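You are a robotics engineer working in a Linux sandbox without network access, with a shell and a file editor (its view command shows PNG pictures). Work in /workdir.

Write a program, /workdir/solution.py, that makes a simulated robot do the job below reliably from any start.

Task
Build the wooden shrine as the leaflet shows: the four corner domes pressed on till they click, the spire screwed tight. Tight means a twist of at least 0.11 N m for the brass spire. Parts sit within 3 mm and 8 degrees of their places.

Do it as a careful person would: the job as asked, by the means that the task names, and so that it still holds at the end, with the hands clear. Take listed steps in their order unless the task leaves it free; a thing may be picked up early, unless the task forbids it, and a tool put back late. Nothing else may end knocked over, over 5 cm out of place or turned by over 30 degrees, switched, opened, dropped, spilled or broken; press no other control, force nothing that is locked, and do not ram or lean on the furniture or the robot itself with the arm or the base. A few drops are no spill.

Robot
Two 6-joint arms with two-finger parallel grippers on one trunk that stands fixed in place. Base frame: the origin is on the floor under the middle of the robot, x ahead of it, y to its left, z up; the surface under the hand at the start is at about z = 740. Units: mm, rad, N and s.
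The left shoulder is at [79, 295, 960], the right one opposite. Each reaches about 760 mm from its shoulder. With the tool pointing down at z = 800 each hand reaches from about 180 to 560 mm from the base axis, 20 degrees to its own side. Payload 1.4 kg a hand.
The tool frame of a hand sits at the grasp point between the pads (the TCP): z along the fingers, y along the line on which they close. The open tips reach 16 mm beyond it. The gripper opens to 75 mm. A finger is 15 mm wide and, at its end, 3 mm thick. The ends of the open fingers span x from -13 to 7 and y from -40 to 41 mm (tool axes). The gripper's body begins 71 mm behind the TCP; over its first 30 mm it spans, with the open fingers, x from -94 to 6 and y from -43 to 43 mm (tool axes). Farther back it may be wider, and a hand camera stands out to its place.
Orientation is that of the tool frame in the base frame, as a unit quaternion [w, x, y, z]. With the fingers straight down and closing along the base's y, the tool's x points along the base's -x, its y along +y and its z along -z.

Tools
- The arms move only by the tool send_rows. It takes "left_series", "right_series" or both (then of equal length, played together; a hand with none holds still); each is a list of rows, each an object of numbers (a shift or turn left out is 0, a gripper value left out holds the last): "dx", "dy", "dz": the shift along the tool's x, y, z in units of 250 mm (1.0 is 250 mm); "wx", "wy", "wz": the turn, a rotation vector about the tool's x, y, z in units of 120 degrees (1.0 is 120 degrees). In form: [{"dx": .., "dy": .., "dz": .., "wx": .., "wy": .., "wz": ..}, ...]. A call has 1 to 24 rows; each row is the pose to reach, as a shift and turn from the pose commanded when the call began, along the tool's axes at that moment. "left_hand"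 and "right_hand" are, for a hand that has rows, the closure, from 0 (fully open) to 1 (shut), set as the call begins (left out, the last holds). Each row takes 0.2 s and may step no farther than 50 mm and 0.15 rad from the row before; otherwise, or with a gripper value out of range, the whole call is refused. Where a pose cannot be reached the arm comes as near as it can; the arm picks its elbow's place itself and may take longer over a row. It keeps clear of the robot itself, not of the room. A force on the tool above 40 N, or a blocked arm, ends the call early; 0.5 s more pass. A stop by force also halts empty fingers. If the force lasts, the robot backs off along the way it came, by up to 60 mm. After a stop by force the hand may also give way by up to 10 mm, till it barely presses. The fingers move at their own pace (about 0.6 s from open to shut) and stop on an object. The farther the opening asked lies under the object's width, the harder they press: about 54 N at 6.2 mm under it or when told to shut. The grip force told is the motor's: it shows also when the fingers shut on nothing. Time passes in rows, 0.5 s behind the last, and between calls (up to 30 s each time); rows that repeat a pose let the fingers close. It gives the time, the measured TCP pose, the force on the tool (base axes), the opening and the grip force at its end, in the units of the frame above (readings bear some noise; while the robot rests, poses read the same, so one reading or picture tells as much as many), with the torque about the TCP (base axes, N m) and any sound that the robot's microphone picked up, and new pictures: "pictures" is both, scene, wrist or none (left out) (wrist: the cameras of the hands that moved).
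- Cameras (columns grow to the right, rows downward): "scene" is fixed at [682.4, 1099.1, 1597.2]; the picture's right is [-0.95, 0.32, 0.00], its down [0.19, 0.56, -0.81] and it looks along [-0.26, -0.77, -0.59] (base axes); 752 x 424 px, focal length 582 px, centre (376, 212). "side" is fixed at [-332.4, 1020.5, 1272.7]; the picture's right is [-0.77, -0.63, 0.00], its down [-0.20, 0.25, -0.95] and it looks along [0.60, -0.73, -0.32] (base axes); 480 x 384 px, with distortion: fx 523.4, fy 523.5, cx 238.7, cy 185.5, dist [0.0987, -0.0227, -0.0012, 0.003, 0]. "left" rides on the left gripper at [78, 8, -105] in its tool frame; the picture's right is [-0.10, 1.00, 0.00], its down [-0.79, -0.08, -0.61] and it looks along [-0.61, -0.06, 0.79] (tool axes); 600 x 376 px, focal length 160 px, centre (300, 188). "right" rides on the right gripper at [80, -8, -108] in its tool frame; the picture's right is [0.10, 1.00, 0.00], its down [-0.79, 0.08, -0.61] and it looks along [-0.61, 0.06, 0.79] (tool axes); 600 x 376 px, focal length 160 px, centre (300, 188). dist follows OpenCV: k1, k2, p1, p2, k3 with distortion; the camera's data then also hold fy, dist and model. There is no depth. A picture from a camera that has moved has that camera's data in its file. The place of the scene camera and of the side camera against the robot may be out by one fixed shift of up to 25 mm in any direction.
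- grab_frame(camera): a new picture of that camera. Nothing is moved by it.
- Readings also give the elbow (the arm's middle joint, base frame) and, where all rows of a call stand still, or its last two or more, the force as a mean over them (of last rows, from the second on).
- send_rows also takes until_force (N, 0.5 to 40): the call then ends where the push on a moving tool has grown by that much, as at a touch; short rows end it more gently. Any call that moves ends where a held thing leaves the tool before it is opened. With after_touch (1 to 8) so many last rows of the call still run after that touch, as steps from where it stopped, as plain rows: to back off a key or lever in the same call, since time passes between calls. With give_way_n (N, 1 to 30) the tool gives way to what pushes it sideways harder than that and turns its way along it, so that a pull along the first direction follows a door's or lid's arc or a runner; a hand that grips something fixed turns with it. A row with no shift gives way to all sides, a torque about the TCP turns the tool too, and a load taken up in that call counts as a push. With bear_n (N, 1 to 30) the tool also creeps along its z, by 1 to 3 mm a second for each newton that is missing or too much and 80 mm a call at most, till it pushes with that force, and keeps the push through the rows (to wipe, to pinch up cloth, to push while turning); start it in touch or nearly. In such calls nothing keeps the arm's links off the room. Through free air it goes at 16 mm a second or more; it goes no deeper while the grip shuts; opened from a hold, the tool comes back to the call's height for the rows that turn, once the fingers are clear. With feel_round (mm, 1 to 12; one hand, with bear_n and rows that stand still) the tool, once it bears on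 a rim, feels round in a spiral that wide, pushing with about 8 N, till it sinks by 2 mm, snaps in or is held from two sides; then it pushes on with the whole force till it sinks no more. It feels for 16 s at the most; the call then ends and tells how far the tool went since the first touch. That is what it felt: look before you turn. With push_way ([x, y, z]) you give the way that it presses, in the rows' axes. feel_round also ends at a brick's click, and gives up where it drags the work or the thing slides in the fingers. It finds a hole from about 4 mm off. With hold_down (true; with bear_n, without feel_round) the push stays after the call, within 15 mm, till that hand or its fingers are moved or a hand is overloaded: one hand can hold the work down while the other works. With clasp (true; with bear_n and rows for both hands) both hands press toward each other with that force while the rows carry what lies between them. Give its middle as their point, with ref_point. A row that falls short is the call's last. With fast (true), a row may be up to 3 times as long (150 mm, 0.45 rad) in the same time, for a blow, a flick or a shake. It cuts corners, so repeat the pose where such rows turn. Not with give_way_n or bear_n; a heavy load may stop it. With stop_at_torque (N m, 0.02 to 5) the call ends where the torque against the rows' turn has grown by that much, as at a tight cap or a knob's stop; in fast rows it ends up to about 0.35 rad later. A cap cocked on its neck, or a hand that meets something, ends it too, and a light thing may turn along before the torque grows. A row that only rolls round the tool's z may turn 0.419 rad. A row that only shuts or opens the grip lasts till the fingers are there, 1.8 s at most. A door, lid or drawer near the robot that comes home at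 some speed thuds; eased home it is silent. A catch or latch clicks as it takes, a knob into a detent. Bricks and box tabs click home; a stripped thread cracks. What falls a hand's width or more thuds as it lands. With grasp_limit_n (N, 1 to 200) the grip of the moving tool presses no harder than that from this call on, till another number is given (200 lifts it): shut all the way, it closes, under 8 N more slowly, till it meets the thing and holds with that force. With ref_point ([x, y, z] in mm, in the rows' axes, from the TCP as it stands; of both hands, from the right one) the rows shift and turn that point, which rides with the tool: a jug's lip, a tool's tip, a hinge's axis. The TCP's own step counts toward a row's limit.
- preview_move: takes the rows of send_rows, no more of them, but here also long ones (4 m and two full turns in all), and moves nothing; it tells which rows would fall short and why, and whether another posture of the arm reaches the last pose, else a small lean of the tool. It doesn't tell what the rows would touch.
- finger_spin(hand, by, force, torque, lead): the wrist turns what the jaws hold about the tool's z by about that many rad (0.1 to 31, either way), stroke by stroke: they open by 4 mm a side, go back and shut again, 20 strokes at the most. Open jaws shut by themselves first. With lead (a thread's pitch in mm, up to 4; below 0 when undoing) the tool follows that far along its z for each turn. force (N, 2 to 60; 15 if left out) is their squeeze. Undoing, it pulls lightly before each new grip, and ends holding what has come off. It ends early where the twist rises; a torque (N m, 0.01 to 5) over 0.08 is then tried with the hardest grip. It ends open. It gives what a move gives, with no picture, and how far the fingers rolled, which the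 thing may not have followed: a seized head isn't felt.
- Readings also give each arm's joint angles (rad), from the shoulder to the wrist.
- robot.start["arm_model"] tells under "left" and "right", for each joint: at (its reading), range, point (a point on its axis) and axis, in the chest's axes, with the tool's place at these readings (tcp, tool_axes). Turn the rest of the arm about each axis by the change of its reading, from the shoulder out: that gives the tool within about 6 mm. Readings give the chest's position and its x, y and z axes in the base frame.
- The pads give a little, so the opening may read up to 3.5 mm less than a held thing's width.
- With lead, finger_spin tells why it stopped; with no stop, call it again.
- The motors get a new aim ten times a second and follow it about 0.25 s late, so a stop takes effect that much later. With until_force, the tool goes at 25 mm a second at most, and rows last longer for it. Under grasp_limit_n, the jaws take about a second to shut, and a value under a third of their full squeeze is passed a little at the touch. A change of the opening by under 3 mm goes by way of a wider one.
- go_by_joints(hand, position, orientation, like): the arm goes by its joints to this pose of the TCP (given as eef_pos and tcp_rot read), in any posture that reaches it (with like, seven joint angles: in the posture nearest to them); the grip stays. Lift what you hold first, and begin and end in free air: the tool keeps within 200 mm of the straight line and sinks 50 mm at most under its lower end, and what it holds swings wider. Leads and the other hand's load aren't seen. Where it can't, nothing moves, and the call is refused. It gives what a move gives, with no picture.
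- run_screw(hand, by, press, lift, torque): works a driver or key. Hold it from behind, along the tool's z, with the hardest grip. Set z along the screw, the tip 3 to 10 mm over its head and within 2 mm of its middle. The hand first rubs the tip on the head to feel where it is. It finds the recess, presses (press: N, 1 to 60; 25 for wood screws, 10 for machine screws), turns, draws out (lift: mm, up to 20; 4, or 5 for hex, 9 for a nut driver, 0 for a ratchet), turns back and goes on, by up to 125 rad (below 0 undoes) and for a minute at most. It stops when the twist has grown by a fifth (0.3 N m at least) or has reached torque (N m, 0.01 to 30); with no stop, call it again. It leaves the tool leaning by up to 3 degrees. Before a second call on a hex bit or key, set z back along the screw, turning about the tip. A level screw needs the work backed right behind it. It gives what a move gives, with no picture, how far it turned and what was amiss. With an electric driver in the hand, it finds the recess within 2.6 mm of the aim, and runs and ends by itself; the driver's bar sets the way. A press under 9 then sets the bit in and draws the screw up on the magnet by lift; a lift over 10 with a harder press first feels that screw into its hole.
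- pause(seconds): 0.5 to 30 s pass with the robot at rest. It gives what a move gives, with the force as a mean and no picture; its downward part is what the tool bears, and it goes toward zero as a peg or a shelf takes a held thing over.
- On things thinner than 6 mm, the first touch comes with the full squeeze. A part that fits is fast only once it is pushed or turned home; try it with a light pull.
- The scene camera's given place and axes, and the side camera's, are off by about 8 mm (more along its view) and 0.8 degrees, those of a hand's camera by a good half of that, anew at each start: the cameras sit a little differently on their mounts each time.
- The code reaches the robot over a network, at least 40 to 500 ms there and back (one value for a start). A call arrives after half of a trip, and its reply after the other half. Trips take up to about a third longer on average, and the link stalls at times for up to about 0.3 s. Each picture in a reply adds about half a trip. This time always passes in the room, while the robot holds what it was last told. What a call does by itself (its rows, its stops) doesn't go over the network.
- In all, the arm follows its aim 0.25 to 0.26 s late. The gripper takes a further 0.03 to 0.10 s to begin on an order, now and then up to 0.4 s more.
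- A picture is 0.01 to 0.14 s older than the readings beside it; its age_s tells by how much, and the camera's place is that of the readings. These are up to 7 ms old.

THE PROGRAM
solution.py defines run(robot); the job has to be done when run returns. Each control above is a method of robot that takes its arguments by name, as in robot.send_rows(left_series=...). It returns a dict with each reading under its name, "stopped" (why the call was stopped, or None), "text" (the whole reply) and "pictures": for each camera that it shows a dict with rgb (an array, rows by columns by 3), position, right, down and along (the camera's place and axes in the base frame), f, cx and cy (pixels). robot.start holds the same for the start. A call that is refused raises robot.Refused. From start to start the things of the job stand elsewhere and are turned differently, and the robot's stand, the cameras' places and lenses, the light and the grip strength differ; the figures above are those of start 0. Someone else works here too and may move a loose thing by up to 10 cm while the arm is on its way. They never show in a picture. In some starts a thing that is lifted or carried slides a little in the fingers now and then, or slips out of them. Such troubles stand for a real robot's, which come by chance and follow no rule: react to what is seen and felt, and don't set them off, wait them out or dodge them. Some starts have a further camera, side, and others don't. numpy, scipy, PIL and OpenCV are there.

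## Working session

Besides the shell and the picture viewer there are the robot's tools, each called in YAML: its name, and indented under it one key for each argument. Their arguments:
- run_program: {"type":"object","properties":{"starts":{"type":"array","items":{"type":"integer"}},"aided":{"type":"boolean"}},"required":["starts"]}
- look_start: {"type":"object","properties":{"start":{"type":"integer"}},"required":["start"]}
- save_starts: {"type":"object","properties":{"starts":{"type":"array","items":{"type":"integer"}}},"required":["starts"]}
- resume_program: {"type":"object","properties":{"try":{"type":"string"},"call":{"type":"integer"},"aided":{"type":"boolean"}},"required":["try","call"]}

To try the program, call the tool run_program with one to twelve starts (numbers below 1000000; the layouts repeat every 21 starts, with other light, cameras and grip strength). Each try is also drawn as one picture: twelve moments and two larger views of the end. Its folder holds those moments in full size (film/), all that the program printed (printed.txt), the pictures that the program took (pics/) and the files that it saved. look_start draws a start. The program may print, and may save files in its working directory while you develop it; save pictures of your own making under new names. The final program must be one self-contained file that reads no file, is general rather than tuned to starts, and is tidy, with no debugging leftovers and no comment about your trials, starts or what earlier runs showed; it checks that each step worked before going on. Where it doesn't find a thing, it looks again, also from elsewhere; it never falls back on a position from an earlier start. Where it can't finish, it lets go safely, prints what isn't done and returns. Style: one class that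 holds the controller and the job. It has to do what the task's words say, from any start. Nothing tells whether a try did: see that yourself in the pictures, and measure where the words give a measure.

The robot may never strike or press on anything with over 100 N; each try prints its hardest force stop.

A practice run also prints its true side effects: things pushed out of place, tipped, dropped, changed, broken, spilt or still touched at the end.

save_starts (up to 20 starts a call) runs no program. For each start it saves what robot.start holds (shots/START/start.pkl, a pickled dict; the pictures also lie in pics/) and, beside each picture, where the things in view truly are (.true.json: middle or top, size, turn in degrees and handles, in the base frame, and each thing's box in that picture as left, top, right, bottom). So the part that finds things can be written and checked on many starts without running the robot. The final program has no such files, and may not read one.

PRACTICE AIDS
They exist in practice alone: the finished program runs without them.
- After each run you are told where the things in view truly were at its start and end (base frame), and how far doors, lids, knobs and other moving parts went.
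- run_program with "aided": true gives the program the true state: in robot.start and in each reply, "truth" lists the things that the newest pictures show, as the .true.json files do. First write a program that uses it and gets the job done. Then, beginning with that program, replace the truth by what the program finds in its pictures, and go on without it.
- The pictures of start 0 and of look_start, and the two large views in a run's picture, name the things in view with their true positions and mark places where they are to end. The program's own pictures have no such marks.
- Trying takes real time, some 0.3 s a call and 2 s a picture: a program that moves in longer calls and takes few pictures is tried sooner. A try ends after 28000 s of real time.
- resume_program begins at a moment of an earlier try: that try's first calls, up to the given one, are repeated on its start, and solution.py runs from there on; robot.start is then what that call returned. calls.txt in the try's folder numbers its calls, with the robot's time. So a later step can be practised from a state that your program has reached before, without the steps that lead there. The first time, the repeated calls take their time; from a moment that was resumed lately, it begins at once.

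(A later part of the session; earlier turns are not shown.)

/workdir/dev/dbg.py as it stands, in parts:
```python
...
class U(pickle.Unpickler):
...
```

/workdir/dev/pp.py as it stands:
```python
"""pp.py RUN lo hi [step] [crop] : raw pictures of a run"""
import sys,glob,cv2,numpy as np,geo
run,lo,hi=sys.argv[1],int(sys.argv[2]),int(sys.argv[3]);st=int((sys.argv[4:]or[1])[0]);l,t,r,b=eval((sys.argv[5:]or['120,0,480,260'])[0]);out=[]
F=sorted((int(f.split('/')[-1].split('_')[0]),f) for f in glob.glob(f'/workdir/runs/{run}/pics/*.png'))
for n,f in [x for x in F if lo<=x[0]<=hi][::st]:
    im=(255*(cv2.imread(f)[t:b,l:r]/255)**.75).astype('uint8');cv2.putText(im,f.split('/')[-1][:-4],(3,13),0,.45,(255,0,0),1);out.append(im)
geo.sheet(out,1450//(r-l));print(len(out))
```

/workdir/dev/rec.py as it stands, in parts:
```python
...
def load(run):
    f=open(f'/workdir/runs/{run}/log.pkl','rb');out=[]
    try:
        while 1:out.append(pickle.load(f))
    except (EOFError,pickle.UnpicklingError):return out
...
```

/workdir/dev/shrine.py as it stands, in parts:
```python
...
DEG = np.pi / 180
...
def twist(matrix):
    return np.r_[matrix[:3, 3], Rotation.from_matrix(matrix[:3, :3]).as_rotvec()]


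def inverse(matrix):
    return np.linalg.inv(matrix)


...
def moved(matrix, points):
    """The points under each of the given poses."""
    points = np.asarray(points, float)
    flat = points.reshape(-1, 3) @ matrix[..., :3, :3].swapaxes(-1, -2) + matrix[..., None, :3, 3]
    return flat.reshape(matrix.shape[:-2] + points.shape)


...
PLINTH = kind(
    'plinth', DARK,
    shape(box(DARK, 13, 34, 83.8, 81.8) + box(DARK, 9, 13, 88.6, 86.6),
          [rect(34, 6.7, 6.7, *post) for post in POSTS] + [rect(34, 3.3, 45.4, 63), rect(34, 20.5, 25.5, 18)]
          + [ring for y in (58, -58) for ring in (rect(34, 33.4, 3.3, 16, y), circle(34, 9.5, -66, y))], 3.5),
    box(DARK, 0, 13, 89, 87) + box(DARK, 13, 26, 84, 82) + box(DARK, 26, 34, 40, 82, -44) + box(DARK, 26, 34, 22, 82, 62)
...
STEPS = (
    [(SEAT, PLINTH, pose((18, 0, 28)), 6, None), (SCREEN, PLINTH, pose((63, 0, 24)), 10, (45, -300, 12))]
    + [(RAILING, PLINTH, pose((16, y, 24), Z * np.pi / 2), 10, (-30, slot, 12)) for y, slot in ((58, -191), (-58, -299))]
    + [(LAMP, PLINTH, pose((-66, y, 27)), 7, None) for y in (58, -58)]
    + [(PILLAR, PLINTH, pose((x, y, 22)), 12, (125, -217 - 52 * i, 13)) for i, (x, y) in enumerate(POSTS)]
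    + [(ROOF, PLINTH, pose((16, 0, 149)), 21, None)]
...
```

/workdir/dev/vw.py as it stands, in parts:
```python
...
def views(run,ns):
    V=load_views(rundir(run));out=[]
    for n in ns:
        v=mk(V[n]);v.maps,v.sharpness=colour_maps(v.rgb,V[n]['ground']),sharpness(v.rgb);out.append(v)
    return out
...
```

View /workdir/v/a.png

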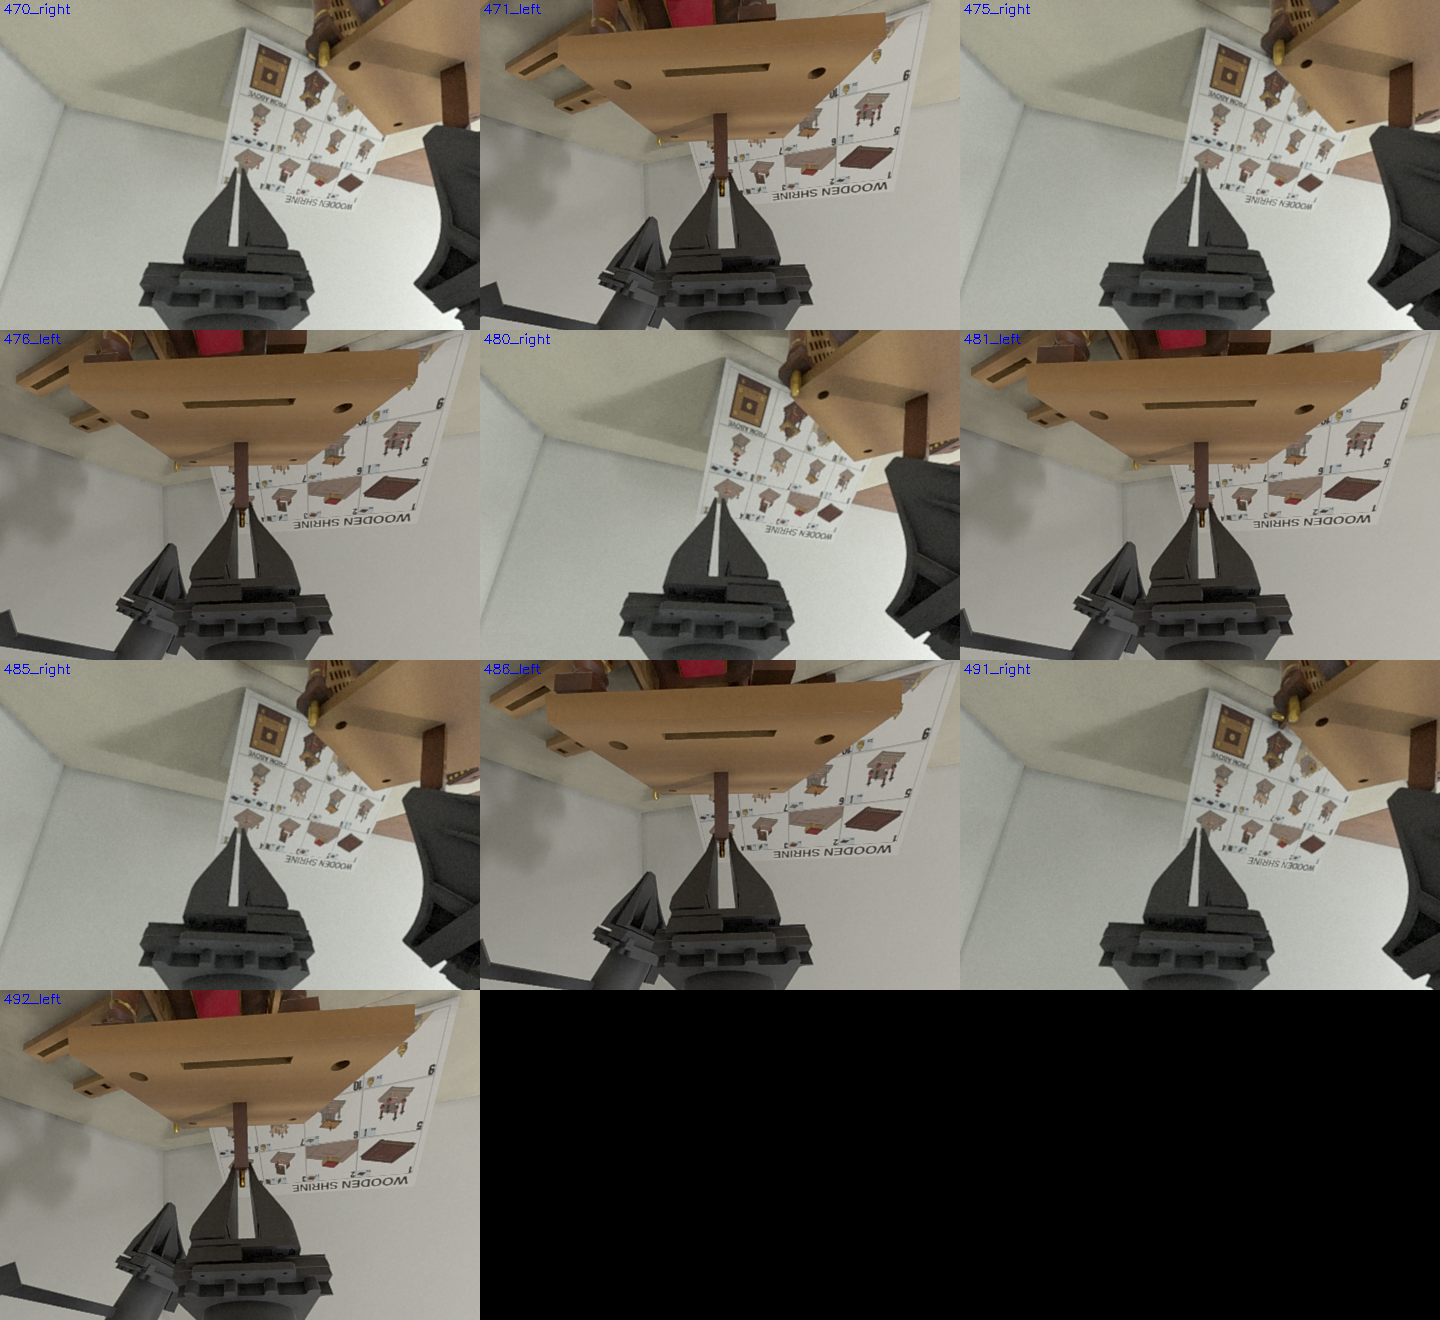

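```bash
cd /workdir/dev; cat > arr.py <<'E'
import sys,glob,pickle
from dbg import *
res={}
for f in sorted(glob.glob('/workdir/runs/03[0-6]*/views.pkl'))if len(sys.argv)<2 else sorted(glob.glob(f'/workdir/runs/{sys.argv[1]}*/views.pkl')):
    F=open(f,'rb');V=[]
    try:
        while 1:V.append(U(F).load())
    except Exception as e:pass
    seen=set()
    for v in V:
        if v['held']:
            i=(v['held'][1]-120)//6-3
            if i<0 or i in seen or v['arm']==v['held'][0]:continue
            seen.add(i);S=STEPS[i];B=v['bodies']
            base=B[120 if S[1] is PLINTH else 120+6*13][1]
            L=inverse(base)@B[v['held'][1]][1]
            low=moved(L,S[0].blocks)[...,2].min()-S[2][2,3]-S[3]
            res.setdefault(S[0].name,[]).append(low)
            if i==10:print(f.split('/')[3],v['held'][0],(L[:3,3]-S[2][:3,3]-Z*21),round(low,1),twist(L)[3:]/DEG)
for k,x in res.items():print(k,np.percentile(x,[0,10,50,90,100]))
E
python3 arr.py 2>&1 | tail -60
```

```text
031_start64 right [-1.8 -4.1 14.3] 11.3 [-1.7  0.7 -0.3]
031_start65 left [-6.1  0.3 13.4] 10.0 [ 1.   1.8 -0.9]
031_start66 right [-7.8 -1.   8.8] 5.7 [-0.8  1.8  0.3]
031_start68 left [-7.2  3.3 10.9] 8.3 [0.1 2.1 0.2]
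031_start69 left [-5.2  4.9  7.1] 2.0 [2.4 1.6 0.2]
031_start71 right [-5.7 -2.   9. ] 5.8 [-0.5  2.2 -0. ]
031_start73 left [-2.3  7.4 11.5] 7.9 [1.6 1.3 0.4]
031_start75 right [-6.6 -1.2 10.2] 6.9 [-0.7  1.9 -0. ]
031_start78 left [-8.   2.4 10.1] 7.0 [0.3 2.3 0.1]
031_start81 right [-7.5 -2.1  7.8] 3.9 [-0.9  2.4  0.1]
031_start82 left [-5.7  0.4 11.7] 8.1 [ 0.9  2.  -0.3]
031_start83 left [-7.   4.2 11.4] 8.0 [ 0.7  2.1 -0.4]
032_start100 left [-6.2  4.2  9.4] 6.0 [ 0.7  2.1 -0.1]
032_start104 left [-5.4  2.8  8.7] 5.4 [ 0.9  1.8 -0.6]
032_start84 left [-7.2  2.3 11.2] 8.2 [ 0.7  1.8 -0.4]
032_start88 left [-3.2  4.2  8.9] 5.4 [ 0.7  2.2 -0.2]
032_start93 left [ 3.3 -8.9 13.6] 10.3 [-1.7 -0.9  0.6]
032_start94 left [-4.9  5.3 13.9] 10.6 [1.6 1.  0.7]
032_start95 right [ 2.2 -7.   8.1] 3.5 [-2.1 -1.5  0.6]
032_start97 right [-8.1 -3.4  7.9] 3.9 [-0.9  2.4  0. ]
032_start98 left [-4.5  2.4  7. ] 3.0 [ 1.1  2.1 -0.8]
032_start99 left [-7.4  2.7  9.2] 6.4 [0.3 2.1 0.4]
034_start102 right [-4.8 -2.9  7.9] 3.8 [-0.9  2.5  0.1]
034_start63 left [-6.7  2.7 11.9] 8.6 [ 0.8  1.9 -0.2]
034_start73 left [-3.2  6.5 11.3] 8.2 [1.4 1.1 0.8]
034_start74 right [ 1.2 -7.9  8.9] 4.9 [-1.9 -1.1  0.6]
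034_start78 left [-6.3  7.7  3.8] 0.9 [0.9 1.5 0.6]
034_start83 left [-5.5  3.1 10.4] 7.0 [ 1.1  1.6 -1. ]
034_start85 right [-8.4 -1.9  4.4] 0.4 [-0.9  2.3  0. ]
034_start87 right [-6.7 -0.2  8.5] 5.8 [-0.6  1.6  0.2]
034_start90 right [-3.8 -4.1 15.3] 12.0 [-1.6  1.   0. ]
034_start92 right [-7.2 -2.6  8.6] 5.0 [-0.9  2.1  0.1]
034_start96 right [-5.6 -2.  10.5] 6.7 [-1.   2.1  0. ]
spire [10.1 12.  15.2 18.3 18.6]
crest [16.2 17.1 19.2 22.4 23.7]
seat [16.1 17.8 19.7 21.1 22.7]
back screen [10.7 18.1 20.4 22.5 25.2]
railing [16.4 18.4 21.9 23.8 25.5]
lamp [15.9 18.2 20.9 22.3 24.2]
pillar [ 9.4 15.8 20.1 22.3 24.5]
roof [ 0.4  3.1  6.4 10.2 12. ]
dome [13.  15.7 18.7 21.1 23.3]
large tier [20.5 27.2 30.6 33.2 35.2]
middle tier [22.9 26.1 30.8 33.4 35.7]
small tier [22.2 27.4 31.8 33.7 36. ]
```

```bash
cd /workdir/dev; python3 pp.py 037_start109 459 471 1 120,0,480,260; cat src/c_vision.py | sed -n 95,203p
```

```text
5
def fit(views, body, start, spread, skip=None):
    """Moves a body from its expected pose, within a covariance, till its outline meets the pictures' edges.

    The score is the share of the outline that is met, the size its length in pixels; a wider search needs a
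    higher score. A seventh unknown takes up the little by which all edges show too far out or in.
    """
    prior = np.eye(7) / 0.25 ** 2
    prior[:6, :6] = inverse(spread)
    state, reach = np.zeros(7), None
    while True:
        place = start @ pose(state[:3], state[3:6])
        seen = [(view, outline(view, body, place, skip)) for view in views]
        seen = [(view, edges) for view, edges in seen if len(edges.weight) > 3]
        if not seen:
            return record(place=start, score=0, size=0, surprise=0)
        rows = []
        for view, edges in seen:
            push = np.c_[edges.normal, -(edges.normal * edges.spot[:, :2]).sum(1) / edges.spot[:, 2]]
            push = push * view.focal / edges.spot[:, 2:] @ edges.relative[:3, :3]
            rows.append(np.c_[push, np.cross(moved(inverse(edges.relative), edges.spot), push), np.ones(len(push))])
        rows, length = np.concatenate(rows), np.concatenate([edges.weight for _, edges in seen])
        if reach is None:
            reach = searched = np.clip(2.5 * np.sqrt((rows[:, :6] @ spread * rows[:, :6]).sum(1).max()), 2.5, 20)
        offsets, strength = map(np.concatenate, zip(*[edge_hits(view, edges, reach) for view, edges in seen]))
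        step, each = np.r_[np.zeros(6), state[6]], np.arange(len(rows))
        state[6] = 0
        for blur in np.geomspace(reach * 0.8, max(reach * 0.2, 0.8), 6):
            match = strength / (1 + ((offsets - (rows @ step)[:, None]) / blur) ** 2) ** 2
            best = match.argmax(1)
            weighted = rows.T * match[each, best] * length / blur ** 2 * 2
            information = weighted @ rows
            step = np.linalg.solve(information + prior, weighted @ offsets[each, best] - prior @ state)
        state += step
        if reach <= 2.5:
            break
        reach = max(reach / 2.2, 2.5)
    length = length * np.concatenate([1 - 0.9 * edges.crease for _, edges in seen])
    met = (strength * np.exp(-(offsets - (rows @ step)[:, None]) ** 2)).max(1)
    information = information[:6, :6] - np.outer(information[6, :6], information[6, :6]) / (information + prior)[6, 6]
    return record(place=start @ pose(state[:3], state[3:6]), change=state[:6], information=information,
                  score=met @ length / length.sum(), size=length.sum(), surprise=state @ prior @ state,
                  needed=0.4 + 0.25 * ramp(searched, 3, 15))


def sweep(views, body, place, reach, skip=None):
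    """Slides a body over a grid and gives the pose at which its outline best parts its colour from the rest."""
    line = np.linspace(-reach, reach, 21)
    shifts = np.array(list(product(line, line, [0])))
    total, size = np.zeros(len(shifts)), 20
    for view in views:
        edges = outline(view, body, place, skip)
        if len(edges.weight):
            pixels = project(view, edges.spot[:, None] + shifts @ view.camera[:3, :3])
            across = (edges.normal * (1 + 0.06 * reach * view.focal / edges.spot[:, 2:]))[:, None]
            weight = edges.weight * (edges.material != HOLE)
            total += weight @ (likeness(view, edges, pixels - across) - likeness(view, edges, pixels + across))
            size += weight.sum()
    return total.max() / size, pose(shifts[total.argmax()]) @ place


def spread_about(frame, shift, spin):
    """The covariance of a pose that is unsure by so many mm and degrees along the axes of a frame."""
    carry = adjoint(frame) * np.r_[np.broadcast_to(shift, 3), np.broadcast_to(spin, 3) * DEG]
    return carry @ carry.T


def level_spread(body, place, shift, spin):
    """The same about the body's middle, with the room's axes."""
    return spread_about(inverse(place) @ pose(moved(place, body.middle)), shift, spin)


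def tumble(views, body, place):
    """Tries a round body's axis in all directions about its bulk, and gives the pose that fits best."""
    centre = body.middle * 0.75
    turns = [about(Z, yaw) @ about(Y, tilt) for tilt in np.arange(15, 150, 30) * DEG
             for yaw in np.linspace(0, 2 * np.pi, int(12 * np.sin(tilt)) + 1)[1:]]
    starts = pose(moved(place, centre)) @ turns @ pose(-centre)
    return max((fit(views, body, start, level_spread(body, start, 2, 9)) for start in starts), key=lambda each: each.score).place


def open_sight(view, height, skip=None):
    """A mask of the pixels through which a level plane is seen past all known bodies."""
    mask = np.full(view.rgb.shape[:2], 255, np.uint8)
    for index, (body, place) in view.bodies.items():
        relative = inverse(view.camera) @ place
        for hull in body.hulls if index != skip else ():
            spots = moved(relative, hull)
            if spots[:, 2].max() > 20 and moved(place, hull)[:, 2].max() > height:
                ring = cv2.convexHull(np.clip(project(view, spots), -2e4, 2e4).round().astype(np.int32))
                cv2.fillConvexPoly(mask, ring, 0)
    return cv2.erode(mask, np.ones((5, 5), np.uint8))


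def stains(views, materials, height, size, area, skip=None):
    """Places on a level plane where most views show a patch of these materials that no known body explains."""
    cell = size / 5
    grid = np.stack(np.meshgrid(*[np.arange(low, high, cell) for low, high in area.T], [height], indexing='ij'), -1)
    colour, weight = 0, 1e-3
    for view in views:
        spots = moved(inverse(view.camera), grid[:, :, 0])
        pixels = project(view, spots)
        share = sample(open_sight(view, height - 12, skip), pixels) / 255 * ramp(norm(spots), 650, 200)
        colour = colour + share * np.max([sample(view.maps[m], pixels) for m in materials], 0) / 255
        weight = weight + share
    colour = colour / (weight + 0.1)
    response = cv2.GaussianBlur(colour, (0, 0), 1.5) - cv2.GaussianBlur(colour, (0, 0), 6)
    peaks = (response == cv2.dilate(response, np.ones((7, 7), np.uint8))) & (response > 0.12)
    peaks = np.argwhere(peaks[1:-1, 1:-1]) + 1
    return [grid[i, j, 0] for i, j in sorted(peaks, key=lambda peak: -response[tuple(peak)])]
```

View /workdir/v/a.png

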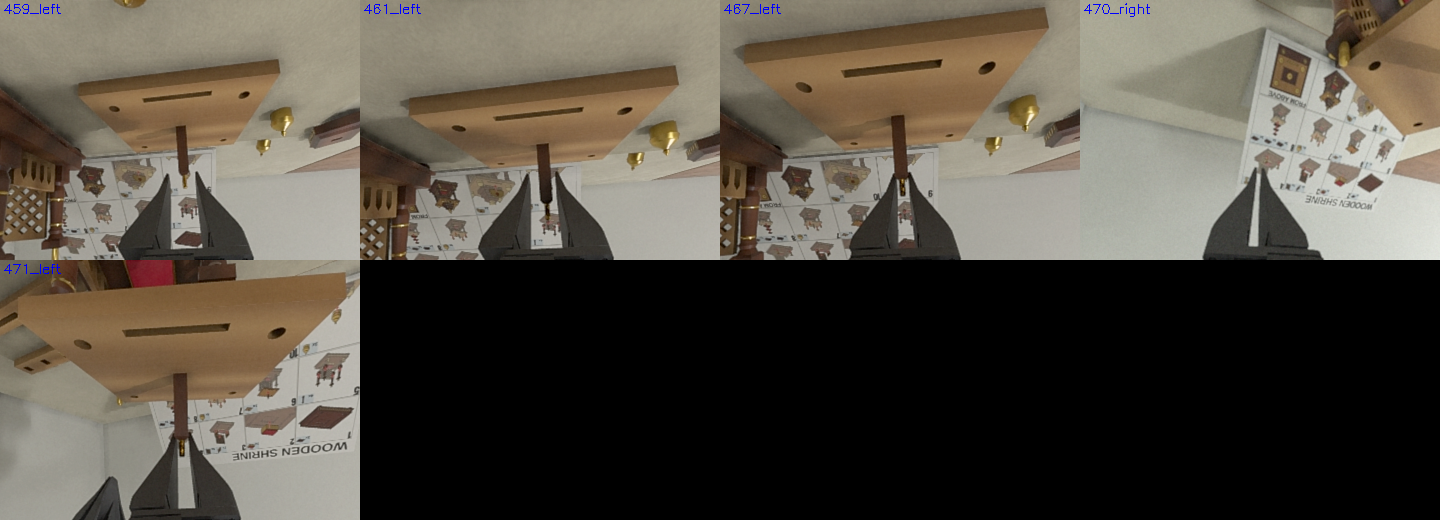

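```bash
cd /workdir/dev; sed -n 213,220p src/d_core.py; cat src/e_find.py; sed -n 1,94p src/c_vision.py
```

```text
        spots = eye + rays * (eye[2] - TABLE) / np.maximum(-rays[:, 2:], 1e-3)
        bare = np.isinf(cast(view.bodies.values(), eye, rays)[0]) & self.on_table(spots)
        if bare.sum() > 60 or arm.ground is None:
            colours = cv2.blur(view.rgb, (5, 5))[pixels[bare, 1], pixels[bare, 0]] + 1.0
            arm.ground = np.median(colours / colours[:, 1:2], 0)
        view.maps, view.sharpness = colour_maps(view.rgb, arm.ground), sharpness(view.rgb)
        return view


    # Finding things.

    def floor(self, point):
        return TABLE + BOARD_HEIGHT * (self.board.local is None or self.beyond_board(point) < 0)

    def decks(self):
        """The tops of the plinth and the roof, on which a fallen part may land too: their poses and half sizes."""
        return [(self.place(thing) @ pose(Z * top), half) for thing, top, half in
                ((self.plinth, 34, (84, 82)), (self.roof, 12, (67, 78))) if thing.local is not None]

    def support(self, point):
        """The height of whatever a small part at this point lies on."""
        return max([self.floor(point)] + [deck[2, 3] for deck, half in self.decks() if point[2] > deck[2, 3]
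                                          and (np.abs(moved(inverse(deck), point)[:2]) < half).all()])

    def resting(self, sort, place):
        """The flat way of lying or standing that is nearest to a pose."""
        rest = max((rest @ about(Z, step * 15 * DEG) for rest in sort.rests
                    for step in range(0, ROUND, 1 if sort.symmetry == ROUND else 6 if sort.symmetry == 4 else 12)),
                   key=lambda rest: rest[2, :3] @ place[2, :3])
        middle = moved(place, sort.shape.middle)
        level = pose(middle, np.cross(place[:3, :3] @ rest[2, :3], Z)) @ pose(-middle) @ place
        height = self.floor(middle) if sort.shape.radius > 100 else self.support(middle)
        return pose(Z * (height - moved(level, sort.blocks)[..., 2].min())) @ level

    def on_edge(self, sort, place):
        beyond = self.beyond_board(moved(place, sort.shape.points))
        return beyond.min() < 3 and beyond.max() > -3

    def lies_flat(self, sort, place):
        rest = self.resting(sort, place)
        raised = moved(place, sort.shape.middle)[2] - moved(rest, sort.shape.middle)[2]
        return not self.on_edge(sort, place) and place[2, :3] @ rest[2, :3] > 0.98 and raised < 9

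    def identify(self, views, sort, point, reach, spreads, skip=None):
        """Tries all ways in which a part can rest near a point, and gives the best fit. Odd ways count for less."""
        def rated(place, shift, spin, oddness):
            found = fit(views, sort.shape, place, level_spread(sort.shape, place, shift, spin), skip)
            found.score -= oddness + 0.15 * (place[2, 2] < -0.9) + 0.01 * np.clip(found.surprise - 12, 0, 20)
            found.score, found.views = found.score * found.size / (found.size + 15), views
            return found

        guesses, fits = [], [record(score=0, size=0)]
        for rest in sort.rests:
            period = 360 // sort.symmetry if abs(rest[2, 2]) > 0.9 else 360
            yaws = range(-18, 19, 6) if sort in (STOCKED_RACKS, LEAFLET) else range(0, period, 15)
            trials = [sweep(views[:3], sort.shape, pose(point, Z * yaw * DEG) @ rest, reach, skip) for yaw in yaws]
            if sort.symmetry == ROUND:
                trials = [trial for i, trial in enumerate(trials) if trials[i - 1][0] <= trial[0] >= (trials * 2)[i + 1][0]]
            guesses += sorted(trials, key=lambda trial: -trial[0])[:6 if sort in (PLINTH, ROOF) else 2]
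        for _, place in sorted(guesses, key=lambda guess: -guess[0])[:6]:
            fits += [rated(place, shift, spin, 0.06 * number) for number, (shift, spin) in enumerate(spreads)]
        best = max(fits, key=lambda each: each.score)
        finalists = [best]
        if sort.symmetry == ROUND and 0.45 < best.score < 0.75:
            finalists.append(rated(tumble(views[:2], sort.shape, best.place), 2, 8, 0.1))
        if sort is ROOF and best.score:
            finalists.append(rated(best.place @ about(Z, np.pi), 2, 0.5, 0))
        for found in finalists if best.score and len(views) > 1 else ():
            spread = level_spread(sort.shape, found.place, 1.5, 0.4)
            singles = [fit([view], sort.shape, found.place, spread, skip) for view in views]
            found.score = (found.score + 2 * sum(one.score * one.size for one in singles) / (found.size + 15)) / 3
        return max(finalists, key=lambda each: each.score)

    def views_of(self, point, views, skip=None):
        """The views that show a point clearly, the nearest first."""
        good = []
        for view in views:
            offset = point - self.refresh(view).camera[:3, 3]
            pixel = project(view, offset @ view.camera[:3, :3])
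            if (np.abs(pixel - view.centre) < view.centre - 12).all():
                bodies = [pair for index, pair in view.bodies.items() if index != skip]
                if cast(bodies, view.camera[:3, 3], unit(offset)[None])[0][0] > norm(offset) - 10:
                    good.append((norm(offset), view))
        return [view for _, view in sorted(good, key=lambda pair: pair[0])]

    def table_area(self):
        spots = moved(self.board.local, [(x, y, 0) for x, y in product(*TABLE_REACH.T)])[:, :2]
        return np.array([spots.min(0), spots.max(0)])

    def register(self, thing, place, views=()):
        """Takes a thing into the filter where it was found. Away from the board's edge, it will lie flat."""
        flat = thing is self.board or self.lies_flat(thing.kind, place)
        if flat and thing is not self.board:
            place = self.resting(thing.kind, place)
        rise, tilt = (0.3, 0.15) if flat else (1.5, 1.5)
        self.assume(thing, None, place, level_spread(thing.kind.shape, place, (4, 4, rise), (tilt, tilt, 3)))
        for view in views:
            self.track(view, thing)

    def sight_plinth(self, arm):
        """Searches till one picture shows the plinth whole and beyond doubt."""
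        area = np.array([[200, -650], [800, 550]])
        points = [np.array([x, y, TABLE + 40]) for x, y in product((450, 330), (-60, 120, -240))] * 2
        lead = None if self.plinth.local is None else self.middle(self.plinth)
        for number, point in enumerate(points):
            point, lead = point if lead is None else lead, None
            way = (-0.4, 0.25 * arm.side, 1) + self.random.normal(0, 0.2 * bool(number), 3)
            self.face(point, 330, way, self.plinth, arm, 0.4 * (-1) ** number)
            view = self.snap(arm)
            spots = stains([view], [DARK], TABLE + 40, 150, area, self.plinth.index)[:3]
            for spot, nearer in product(sorted(spots, key=lambda spot: norm(spot - point)), (0, 0.08, -0.08)):
                foot = spot - 31 * Z + nearer * (view.camera[:3, 3] - spot)
                found = self.identify([view], PLINTH, foot, 45, [((8, 8, 12), (3, 3, 6))], self.plinth.index)
                if found.score > 0.78 - 0.01 * number and found.size > 450:
                    return view, found.place
                lead = spot if found.score > 0.6 else lead
        raise RuntimeError('the plinth was not found')

    def calibrate(self, arm):
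        """Shows the plinth to an arm's camera in several postures."""
        view, place = self.sight_plinth(arm)
        if self.plinth.local is None:
            level = self.resting(PLINTH, place)
            self.assume(self.plinth, None, level, level_spread(PLINTH.shape, level, (60, 60, 3), (1.5, 1.5, 10)))
        self.track(view, self.plinth, place)
        for x, y, roll in ((-0.7, 0.3, 0), (-0.4, 0.6, 0.9), (-0.1, 0.1, 1.4), (-0.5, -0.2, -0.7), (-0.2, 0.3, -1.4)):
            self.face(self.middle(self.plinth), 300, (x, y * arm.side, 1), self.plinth, arm, roll * arm.side)
            view = self.snap(arm)
            guess = sweep([view], PLINTH.shape, self.plinth.local, 30, self.plinth.index)[1]
            self.track(view, self.plinth, guess, 0.75)
            self.views.append(view)

    def find_big(self, thing, sort, points, reach, spreads, enough):
        best = record(score=enough, place=None)
        for point in points:
            views = self.views_of(point + 25 * Z, self.views, thing.index)[:4]
            best = max(best, self.identify(views, sort, point, reach, spreads, thing.index), key=lambda each: each.score)
            if best.score > enough + 0.15:
                break
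        if best.place is None:
            for point in points[:2]:
                self.inspect(point + 25 * Z, 300, (-0.6, 0, 1) + self.random.normal(0, 0.3, 3))
            raise RuntimeError(f'the {sort.name} was not found')
        return best

    def find_board(self):
        beside = np.array([490, self.middle(self.plinth)[1] - 260, TABLE])
        for x, way in ((-80, (-0.3, 0.4, 1)), (0, (-0.8, 0, 1)), (60, (-0.5, -0.3, 1))):
            self.inspect(beside + x * X, 330, way)
        points = beside + np.outer([0, 110, -110], Y)
        found = self.find_big(self.board, STOCKED_RACKS, points, 80, [((6, 6, 5), (1.5, 1.5, 3))], 0.35)
        middle = moved(found.place, BOARD.shape.middle)
        place = pose((*middle[:2], TABLE), twist(found.place)[3:] * Z) @ BOARD.rests[0]
        for part, step in zip(self.parts, STEPS):
            if step[4]:
                self.assume(part, self.board, pose(step[4]), spread_about(np.eye(4), 0.5, 1.5))
        self.register(self.board, place, found.views)

    def find_slab(self, thing, materials, height):
        spots = stains([self.refresh(view) for view in self.views], materials, TABLE + height, 140, self.table_area(),
                       thing.index)[:3]
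        points = [np.r_[spot[:2], self.floor(spot)] for spot in spots]
        found = self.find_big(thing, thing.kind, points, 40, [((6, 6, 0.5), (0.3, 0.3, 6)), ((6, 6, 4), (3, 3, 6))], 0.4)
        self.register(thing, found.place, found.views)

    def find_leaflet(self):
        points = moved(self.board.local, [(290, -40, 0), (290, 60, 0), (290, -140, 0)])
        found = self.find_big(self.leaflet, LEAFLET, points, 70, [((8, 8, 1), (0.5, 1, 3))], 0.25)
        self.assume(self.leaflet, None, found.place, np.eye(6))

    def scan_table(self):
        for number, y in enumerate(range(-440, 441, 220)):
            for x in (-110, 150)[::(-1) ** number]:
                point = moved(self.board.local, (x, y, 0)) + self.random.normal(0, (15, 15, 0))
                self.inspect(point, 280, (-0.15 if x < 0 else -0.3, -0.2 * (-1) ** number, 1))

    def close_views(self, spot):
        """Near pictures of a spot from two sides. Those that are lacking are taken."""
        near = [view for view in self.views_of(spot, self.views) if norm(view.camera[:3, 3] - spot) < 215]
        inward = unit((self.arms[int(spot[1] < 0)].shoulder[:3, 3] - spot) * (1, 1, 0))
        for side in (1, -1):
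            way = unit(Z + 0.6 * inward + 0.7 * side * np.cross(Z, inward))
            if not any(unit(view.camera[:3, 3] - spot) @ way > 0.9 for view in near):
                self.inspect(spot, 160, way)
        return self.views_of(spot, self.views)[:4]

    def patches(self, materials, size):
        """Patches of these materials that nothing known explains, on the table and then on the decks."""
        views = [self.refresh(view) for view in self.views]
        yield stains(views, materials, TABLE + 20, size, self.table_area())
        for deck, _ in self.decks():
            spots = stains(views, materials[-1:], deck[2, 3] + 14, size, deck[:2, 3] + [[-130], [130]])
            yield [spot for spot in spots if self.support(spot) == deck[2, 3]]

    def find_small(self, materials, size):
        """Looks closely at unexplained patches of these materials till the missing parts are matched to them.

        A long part is also sought a little higher, where it would lie across the racks.
        """
        wanted = [part for part in self.parts if part.kind.material in materials or part.kind is SEAT and BRASS in materials]
        spreads = [((4, 4, 1), (0.5, 0.5, 8)), ((4, 4, 5), (9, 9, 8))]
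        sightings = []

        def missing():
            return {part.kind.name: part for part in wanted if part.local is None}

        def vacant(point):
            return (self.support(point + 12 * Z) < point[2] + 4
                    and all(norm(self.middle(part) - point) > 22 for part in self.parts if part.local is not None))

        def accept(needed):
            for found, sort in sorted(sightings, key=lambda sighting: -sighting[0].score):
                if found.score > needed and sort.name in missing() and vacant(moved(found.place, sort.shape.middle)):
                    self.register(missing()[sort.name], found.place, found.views)

        for spots in self.patches(materials, size) if missing() else ():
            for spot in filter(vacant, spots[:2 * sum(part.local is None for part in wanted) + 2]):
                views = self.close_views(spot)
                for sort in [part.kind for part in missing().values()]:
                    for raised in (0, 12)[:1 + (sort in (PILLAR, *PLATES))]:
                        point, reach = np.r_[spot[:2], self.support(spot) + raised], max(size / 2, 0.6 * sort.shape.radius)
                        sightings.append((self.identify(views, sort, point, reach, spreads), sort))
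                accept(0.66)
                if not missing():
                    return
            accept(0.55)
        accept(0.5)

    def find_parts(self):
        if self.roof.local is None:
            self.find_slab(self.roof, [LIGHT, DARK], 21)
        self.unknown_height = 45
        for materials, size in (([DARK, RED], 45), ([LIGHT], 60), ([BRASS], 25)):
            self.find_small(materials, size)

    def revisit(self, part, parent, local):
        """Looks from two sides at a place where a part last was, and sees whether it stands in a socket there."""
        body, spread, scores = part.kind.shape, spread_about(np.eye(4), 1.2, 1.5), []
        for side in (0.7, -0.7):
            self.inspect(moved(self.place(parent) @ local, body.middle), 240, (-0.6, side, 1))
            scores += [fit([view], body, self.place(parent) @ local, spread).score for view in self.views[-1:]]
        if parent and sum(scores) > (1.05 if part.kind.symmetry == ROUND else 0.85):
            self.assume(part, parent, local, spread)

    def search(self, wanted):
        """Looks for missing parts, first where they last were and then all over the table."""
        try:
            for everywhere in [False] * any(part.haunts for part in wanted) + [True] * 2:
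                if all(part.local is not None for part in wanted):
                    break
                self.unknown_height, self.views = 100, []
                if everywhere:
                    self.scan_table()
                for part in wanted:
                    for haunt in part.haunts:
                        if part.local is None:
                            self.revisit(part, *haunt)
                self.find_parts()
        finally:
            self.unknown_height = 0
            for part in wanted:
                part.haunts = []


# Pictures. A view holds a picture, its colour maps, the camera's pose and the bodies known to be in it.

def picture_pose(picture):
    axes = np.transpose([picture[key] for key in ('right', 'down', 'along')])
    return pose(picture['position'], Rotation.from_matrix(axes).as_rotvec())


def project(view, spots):
    return spots[..., :2] / np.maximum(spots[..., 2:], 1) * view.focal + view.centre


def sight_lines(view, pixels):
    return unit(np.c_[(pixels - view.centre) / view.focal, np.ones(len(pixels))]) @ view.camera[:3, :3].T


def sample(image, pixels, mode=cv2.INTER_LINEAR):
    return cv2.remap(image, pixels.astype(np.float32), None, mode).astype(np.float32)


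def colour_maps(rgb, ground):
    """How much each pixel looks like each material, given the colour of the bare table."""
    logs = np.log(cv2.GaussianBlur(rgb * (ground.mean() / ground).astype(np.float32), (0, 0), 0.7) + 5)
    red, yellow = logs[..., 0] - logs[..., 1], logs[..., 1] - logs[..., 2]
    hue = np.degrees(np.arctan2(yellow, red))
    coloured = np.maximum(ramp(red, 0.06, 0.18), ramp(yellow, 0.18, 0.4))
    cushion = ramp(red, 0.6, 0.9) * ramp(hue, 15, 5)
    maps = {DARK: coloured * ramp(hue, 56, 40) * (1 - cushion), LIGHT: coloured * ramp(hue, 26, 40) * ramp(hue, 74, 64),
            BRASS: coloured * ramp(hue, 58, 68), RED: cushion, PAPER: ramp(yellow, -0.03, -0.12) * (1 - coloured)}
    return {material: (255 * share).astype(np.uint8) for material, share in maps.items()}


def sharpness(rgb):
    """By how much the picture's strongest edges are steeper than they are after a set blur."""
    grey = rgb.mean(2, dtype=np.float32)
    fine, coarse = (cv2.dilate(np.hypot(*np.gradient(cv2.GaussianBlur(grey, (0, 0), blur))), None) for blur in (0.3, 2))
    return np.median((fine / (coarse + 1e-3))[coarse >= np.percentile(coarse[::3, ::3], 98)])


def outline(view, body, place, skip=None):
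    """The edge samples of a body that show in a view, with their outward normals in the picture."""
    edges, relative = body.edges, inverse(view.camera) @ place
    spots = moved(relative, edges.point)
    pixels, sight = project(view, spots), unit(spots) @ relative[:3, :3]
    first, second = (sight * edges.first).sum(1), (sight * edges.second).sum(1)
    crease = (edges.material == LIGHT) & (first < 0) & (second < 0)
    keep = np.where(edges.material == HOLE, first < -0.2, (first * second < 0) | crease) & (spots[:, 2] > 20)
    keep &= (np.abs(pixels - view.centre) < view.centre - 5).all(1)
    spots, pixels, material, crease = spots[keep], pixels[keep], edges.material[keep], crease[keep]
    hole, depth = material == HOLE, norm(spots)
    normals = np.cross(sight[keep], edges.run[keep])
    normals *= np.sign((normals * (edges.second[keep] + edges.first[keep] * ~hole[:, None])).sum(1))[:, None]
    normals = unit((normals @ relative[:3, :3].T)[:, :2])
    lengths = norm(project(view, spots + edges.run[keep] @ relative[:3, :3].T) - pixels)
    rays = sight_lines(view, np.concatenate([pixels + normals * offset for offset in (0.1, 1.5, -1.5)]))
    own = cast([(body, place)], view.camera[:3, 3], rays)
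    other = cast([pair for index, pair in view.bodies.items() if index != skip], view.camera[:3, 3], rays)
    behind = np.where(own[0] < other[0], own[1], other[1]).reshape(3, -1)[1]
    own, other = own[0].reshape(3, -1) - depth, other[0].reshape(3, -1) - depth
    keep = np.where(hole | crease, own[0] > -2, (own[0] > 1) & (own[1] > 0)) & (other.min(0) > -6) & (other[0] > -1)
    alike, mirrors = (behind == material) | crease, (material == BRASS) & np.isin(behind, (DARK, LIGHT, RED))
    weight = np.minimum(lengths, 3) * np.where(alike, 0.3, 1)
    return record(spot=spots[keep], pixel=pixels[keep], normal=normals[keep], material=material[keep], relative=relative,
                  alike=alike[keep], mirrors=mirrors[keep], weight=weight[keep], crease=crease[keep])


def likeness(view, edges, pixels):
    """For a row of pixels per edge sample, how much they look like that sample's material."""
    result = np.zeros(pixels.shape[:2], np.float32)
    for material in set(edges.material) - {HOLE}:
        result[edges.material == material] = sample(view.maps[material], pixels[edges.material == material]) / 255
    return result


def edge_hits(view, edges, reach):
    """Offsets and strengths of the brightness steps that lie across each edge sample."""
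    offsets = np.arange(-np.ceil(reach) - 2.5, np.ceil(reach) + 2.6, 0.5)
    pixels = edges.pixel[:, None] + offsets[:, None] * edges.normal[:, None]
    along, image = edges.normal[:, None, ::-1] * [0.7, -0.7], view.rgb.astype(np.float32)
    profile = sum(sample(image, pixels + side * along, cv2.INTER_CUBIC) for side in (-1, 0, 1)) / 3
    steps, hole = profile[:, 2:] - profile[:, :-2], (edges.material == HOLE)[:, None]
    steps = np.where(hole, np.maximum(steps.sum(2), 0) / 1.7, norm(steps))
    before, peak, after = steps[:, 3:-5], steps[:, 4:-4], steps[:, 5:-3]
    colour = likeness(view, edges, pixels)
    inside, outside = np.maximum(colour[:, :-10], colour[:, 2:-8]), colour[:, 9:-1]
    fitting = np.where(hole, 1, np.where(edges.alike[:, None], inside, ramp(inside - outside * 0.75, 0, 0.5)))
    fitting = np.maximum(fitting, 0.7 * edges.mirrors[:, None])
    plain = (profile[:, 5:-5].mean(2) * 0.05 + 1.2) * view.sharpness
    strength = np.tanh(peak / plain) ** 2 * fitting * (peak >= before) * (peak > after)
    shift = 0.25 * (before - after) / np.minimum(before - 2 * peak + after, -1e-6)
    return offsets[5:-5] + np.clip(shift, -0.25, 0.25), strength
```

```bash
cd /workdir/dev; cat > sl.py <<'E'
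import sys,glob,re
from dbg import *
for f in sorted(glob.glob('/workdir/runs/0[23]*/views.pkl')):
    F=open(f,'rb');V=[]
    try:
        while 1:V.append(U(F).load())
    except Exception as e:pass
    try:log={int(l.split()[0]):l.strip() for l in open(f.replace('views.pkl','out.txt')) if ' look ' in l}
    except Exception:continue
    for v in V:
        if v.get('held') and v['arm']==v['held'][0] and v['n'] in log:
            i=(v['held'][1]-120)//6-3
            if i<0:continue
            m=re.findall(STEPS[i][0].name[:4]+r':([\d.]+)/([\d.]+)/([\d.]+)',log[v['n']])
            if m:print(f.split('/')[3],v['n'],STEPS[i][0].name.replace(' ','_'),*m[-1])
E
python3 sl.py > /tmp/sl.txt; python3 - <<'E'
import numpy as np
R=[l.split() for l in open('/tmp/sl.txt')]
for k in sorted({r[2] for r in R}):
    s=np.array([[float(x) for x in r[3:]] for r in R if r[2]==k]);print(k,len(s),'score',np.percentile(s[:,0],[1,5,25,50]).round(2),'big',np.sort(s[s[:,1]>4,1])[::-1][:14])
E
grep roof /tmp/sl.txt | awk '$4<0.7||$5>4' | head -30
```

```text
back_screen 242 score [0.55 0.62 0.72 0.78] big []
crest 211 score [0.59 0.66 0.73 0.78] big []
dome 816 score [0.3  0.6  0.75 0.81] big [4.7]
lamp 526 score [0.62 0.66 0.76 0.8 ] big [6.  5.9 5.5 5.3 4.7 4.6 4.5 4.4 4.4 4.2]
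large_tier 232 score [0.49 0.53 0.66 0.76] big [10.9 10.4 10.3 10.3  9.7  9.7  9.7  9.7  9.4  9.2  8.4  7.8  7.7  7.7]
middle_tier 198 score [0.4  0.44 0.57 0.65] big [8.6 8.1 5.8 5.7 5.6 5.4 5.2 5.1 5.1 5.1 4.7 4.6 4.4 4.4]
pillar 906 score [0.52 0.58 0.66 0.72] big [9.  7.7 6. ]
railing 439 score [0.54 0.59 0.71 0.78] big [5.2]
roof 212 score [0.47 0.65 0.79 0.82] big []
seat 254 score [0.56 0.62 0.68 0.72] big []
small_tier 224 score [0.32 0.46 0.61 0.69] big [7.4 7.4 7.1 7.1 6.4 6.3 6.1 6.  5.7 5.7 5.5 5.5 5.2 5.2]
spire 481 score [0.37 0.48 0.62 0.67] big [5.9 5.4]
028_start44 483 roof 0.61 0.9 0.3
028_start44 487 roof 0.62 0.7 0.2
028_start44 492 roof 0.63 0.4 0.1
028_start44 495 roof 0.63 0.3 0.1
028_start44 499 roof 0.56 0.3 0.1
028_start49 454 roof 0.63 0.8 0.4
031_start64 448 roof 0.66 1.6 0.5
031_start64 471 roof 0.47 0.1 0.1
031_start64 476 roof 0.47 0.2 0.1
031_start64 480 roof 0.47 0.3 0.2
031_start64 485 roof 0.48 0.2 0.3
031_start69 410 roof 0.64 0.0 0.0
```

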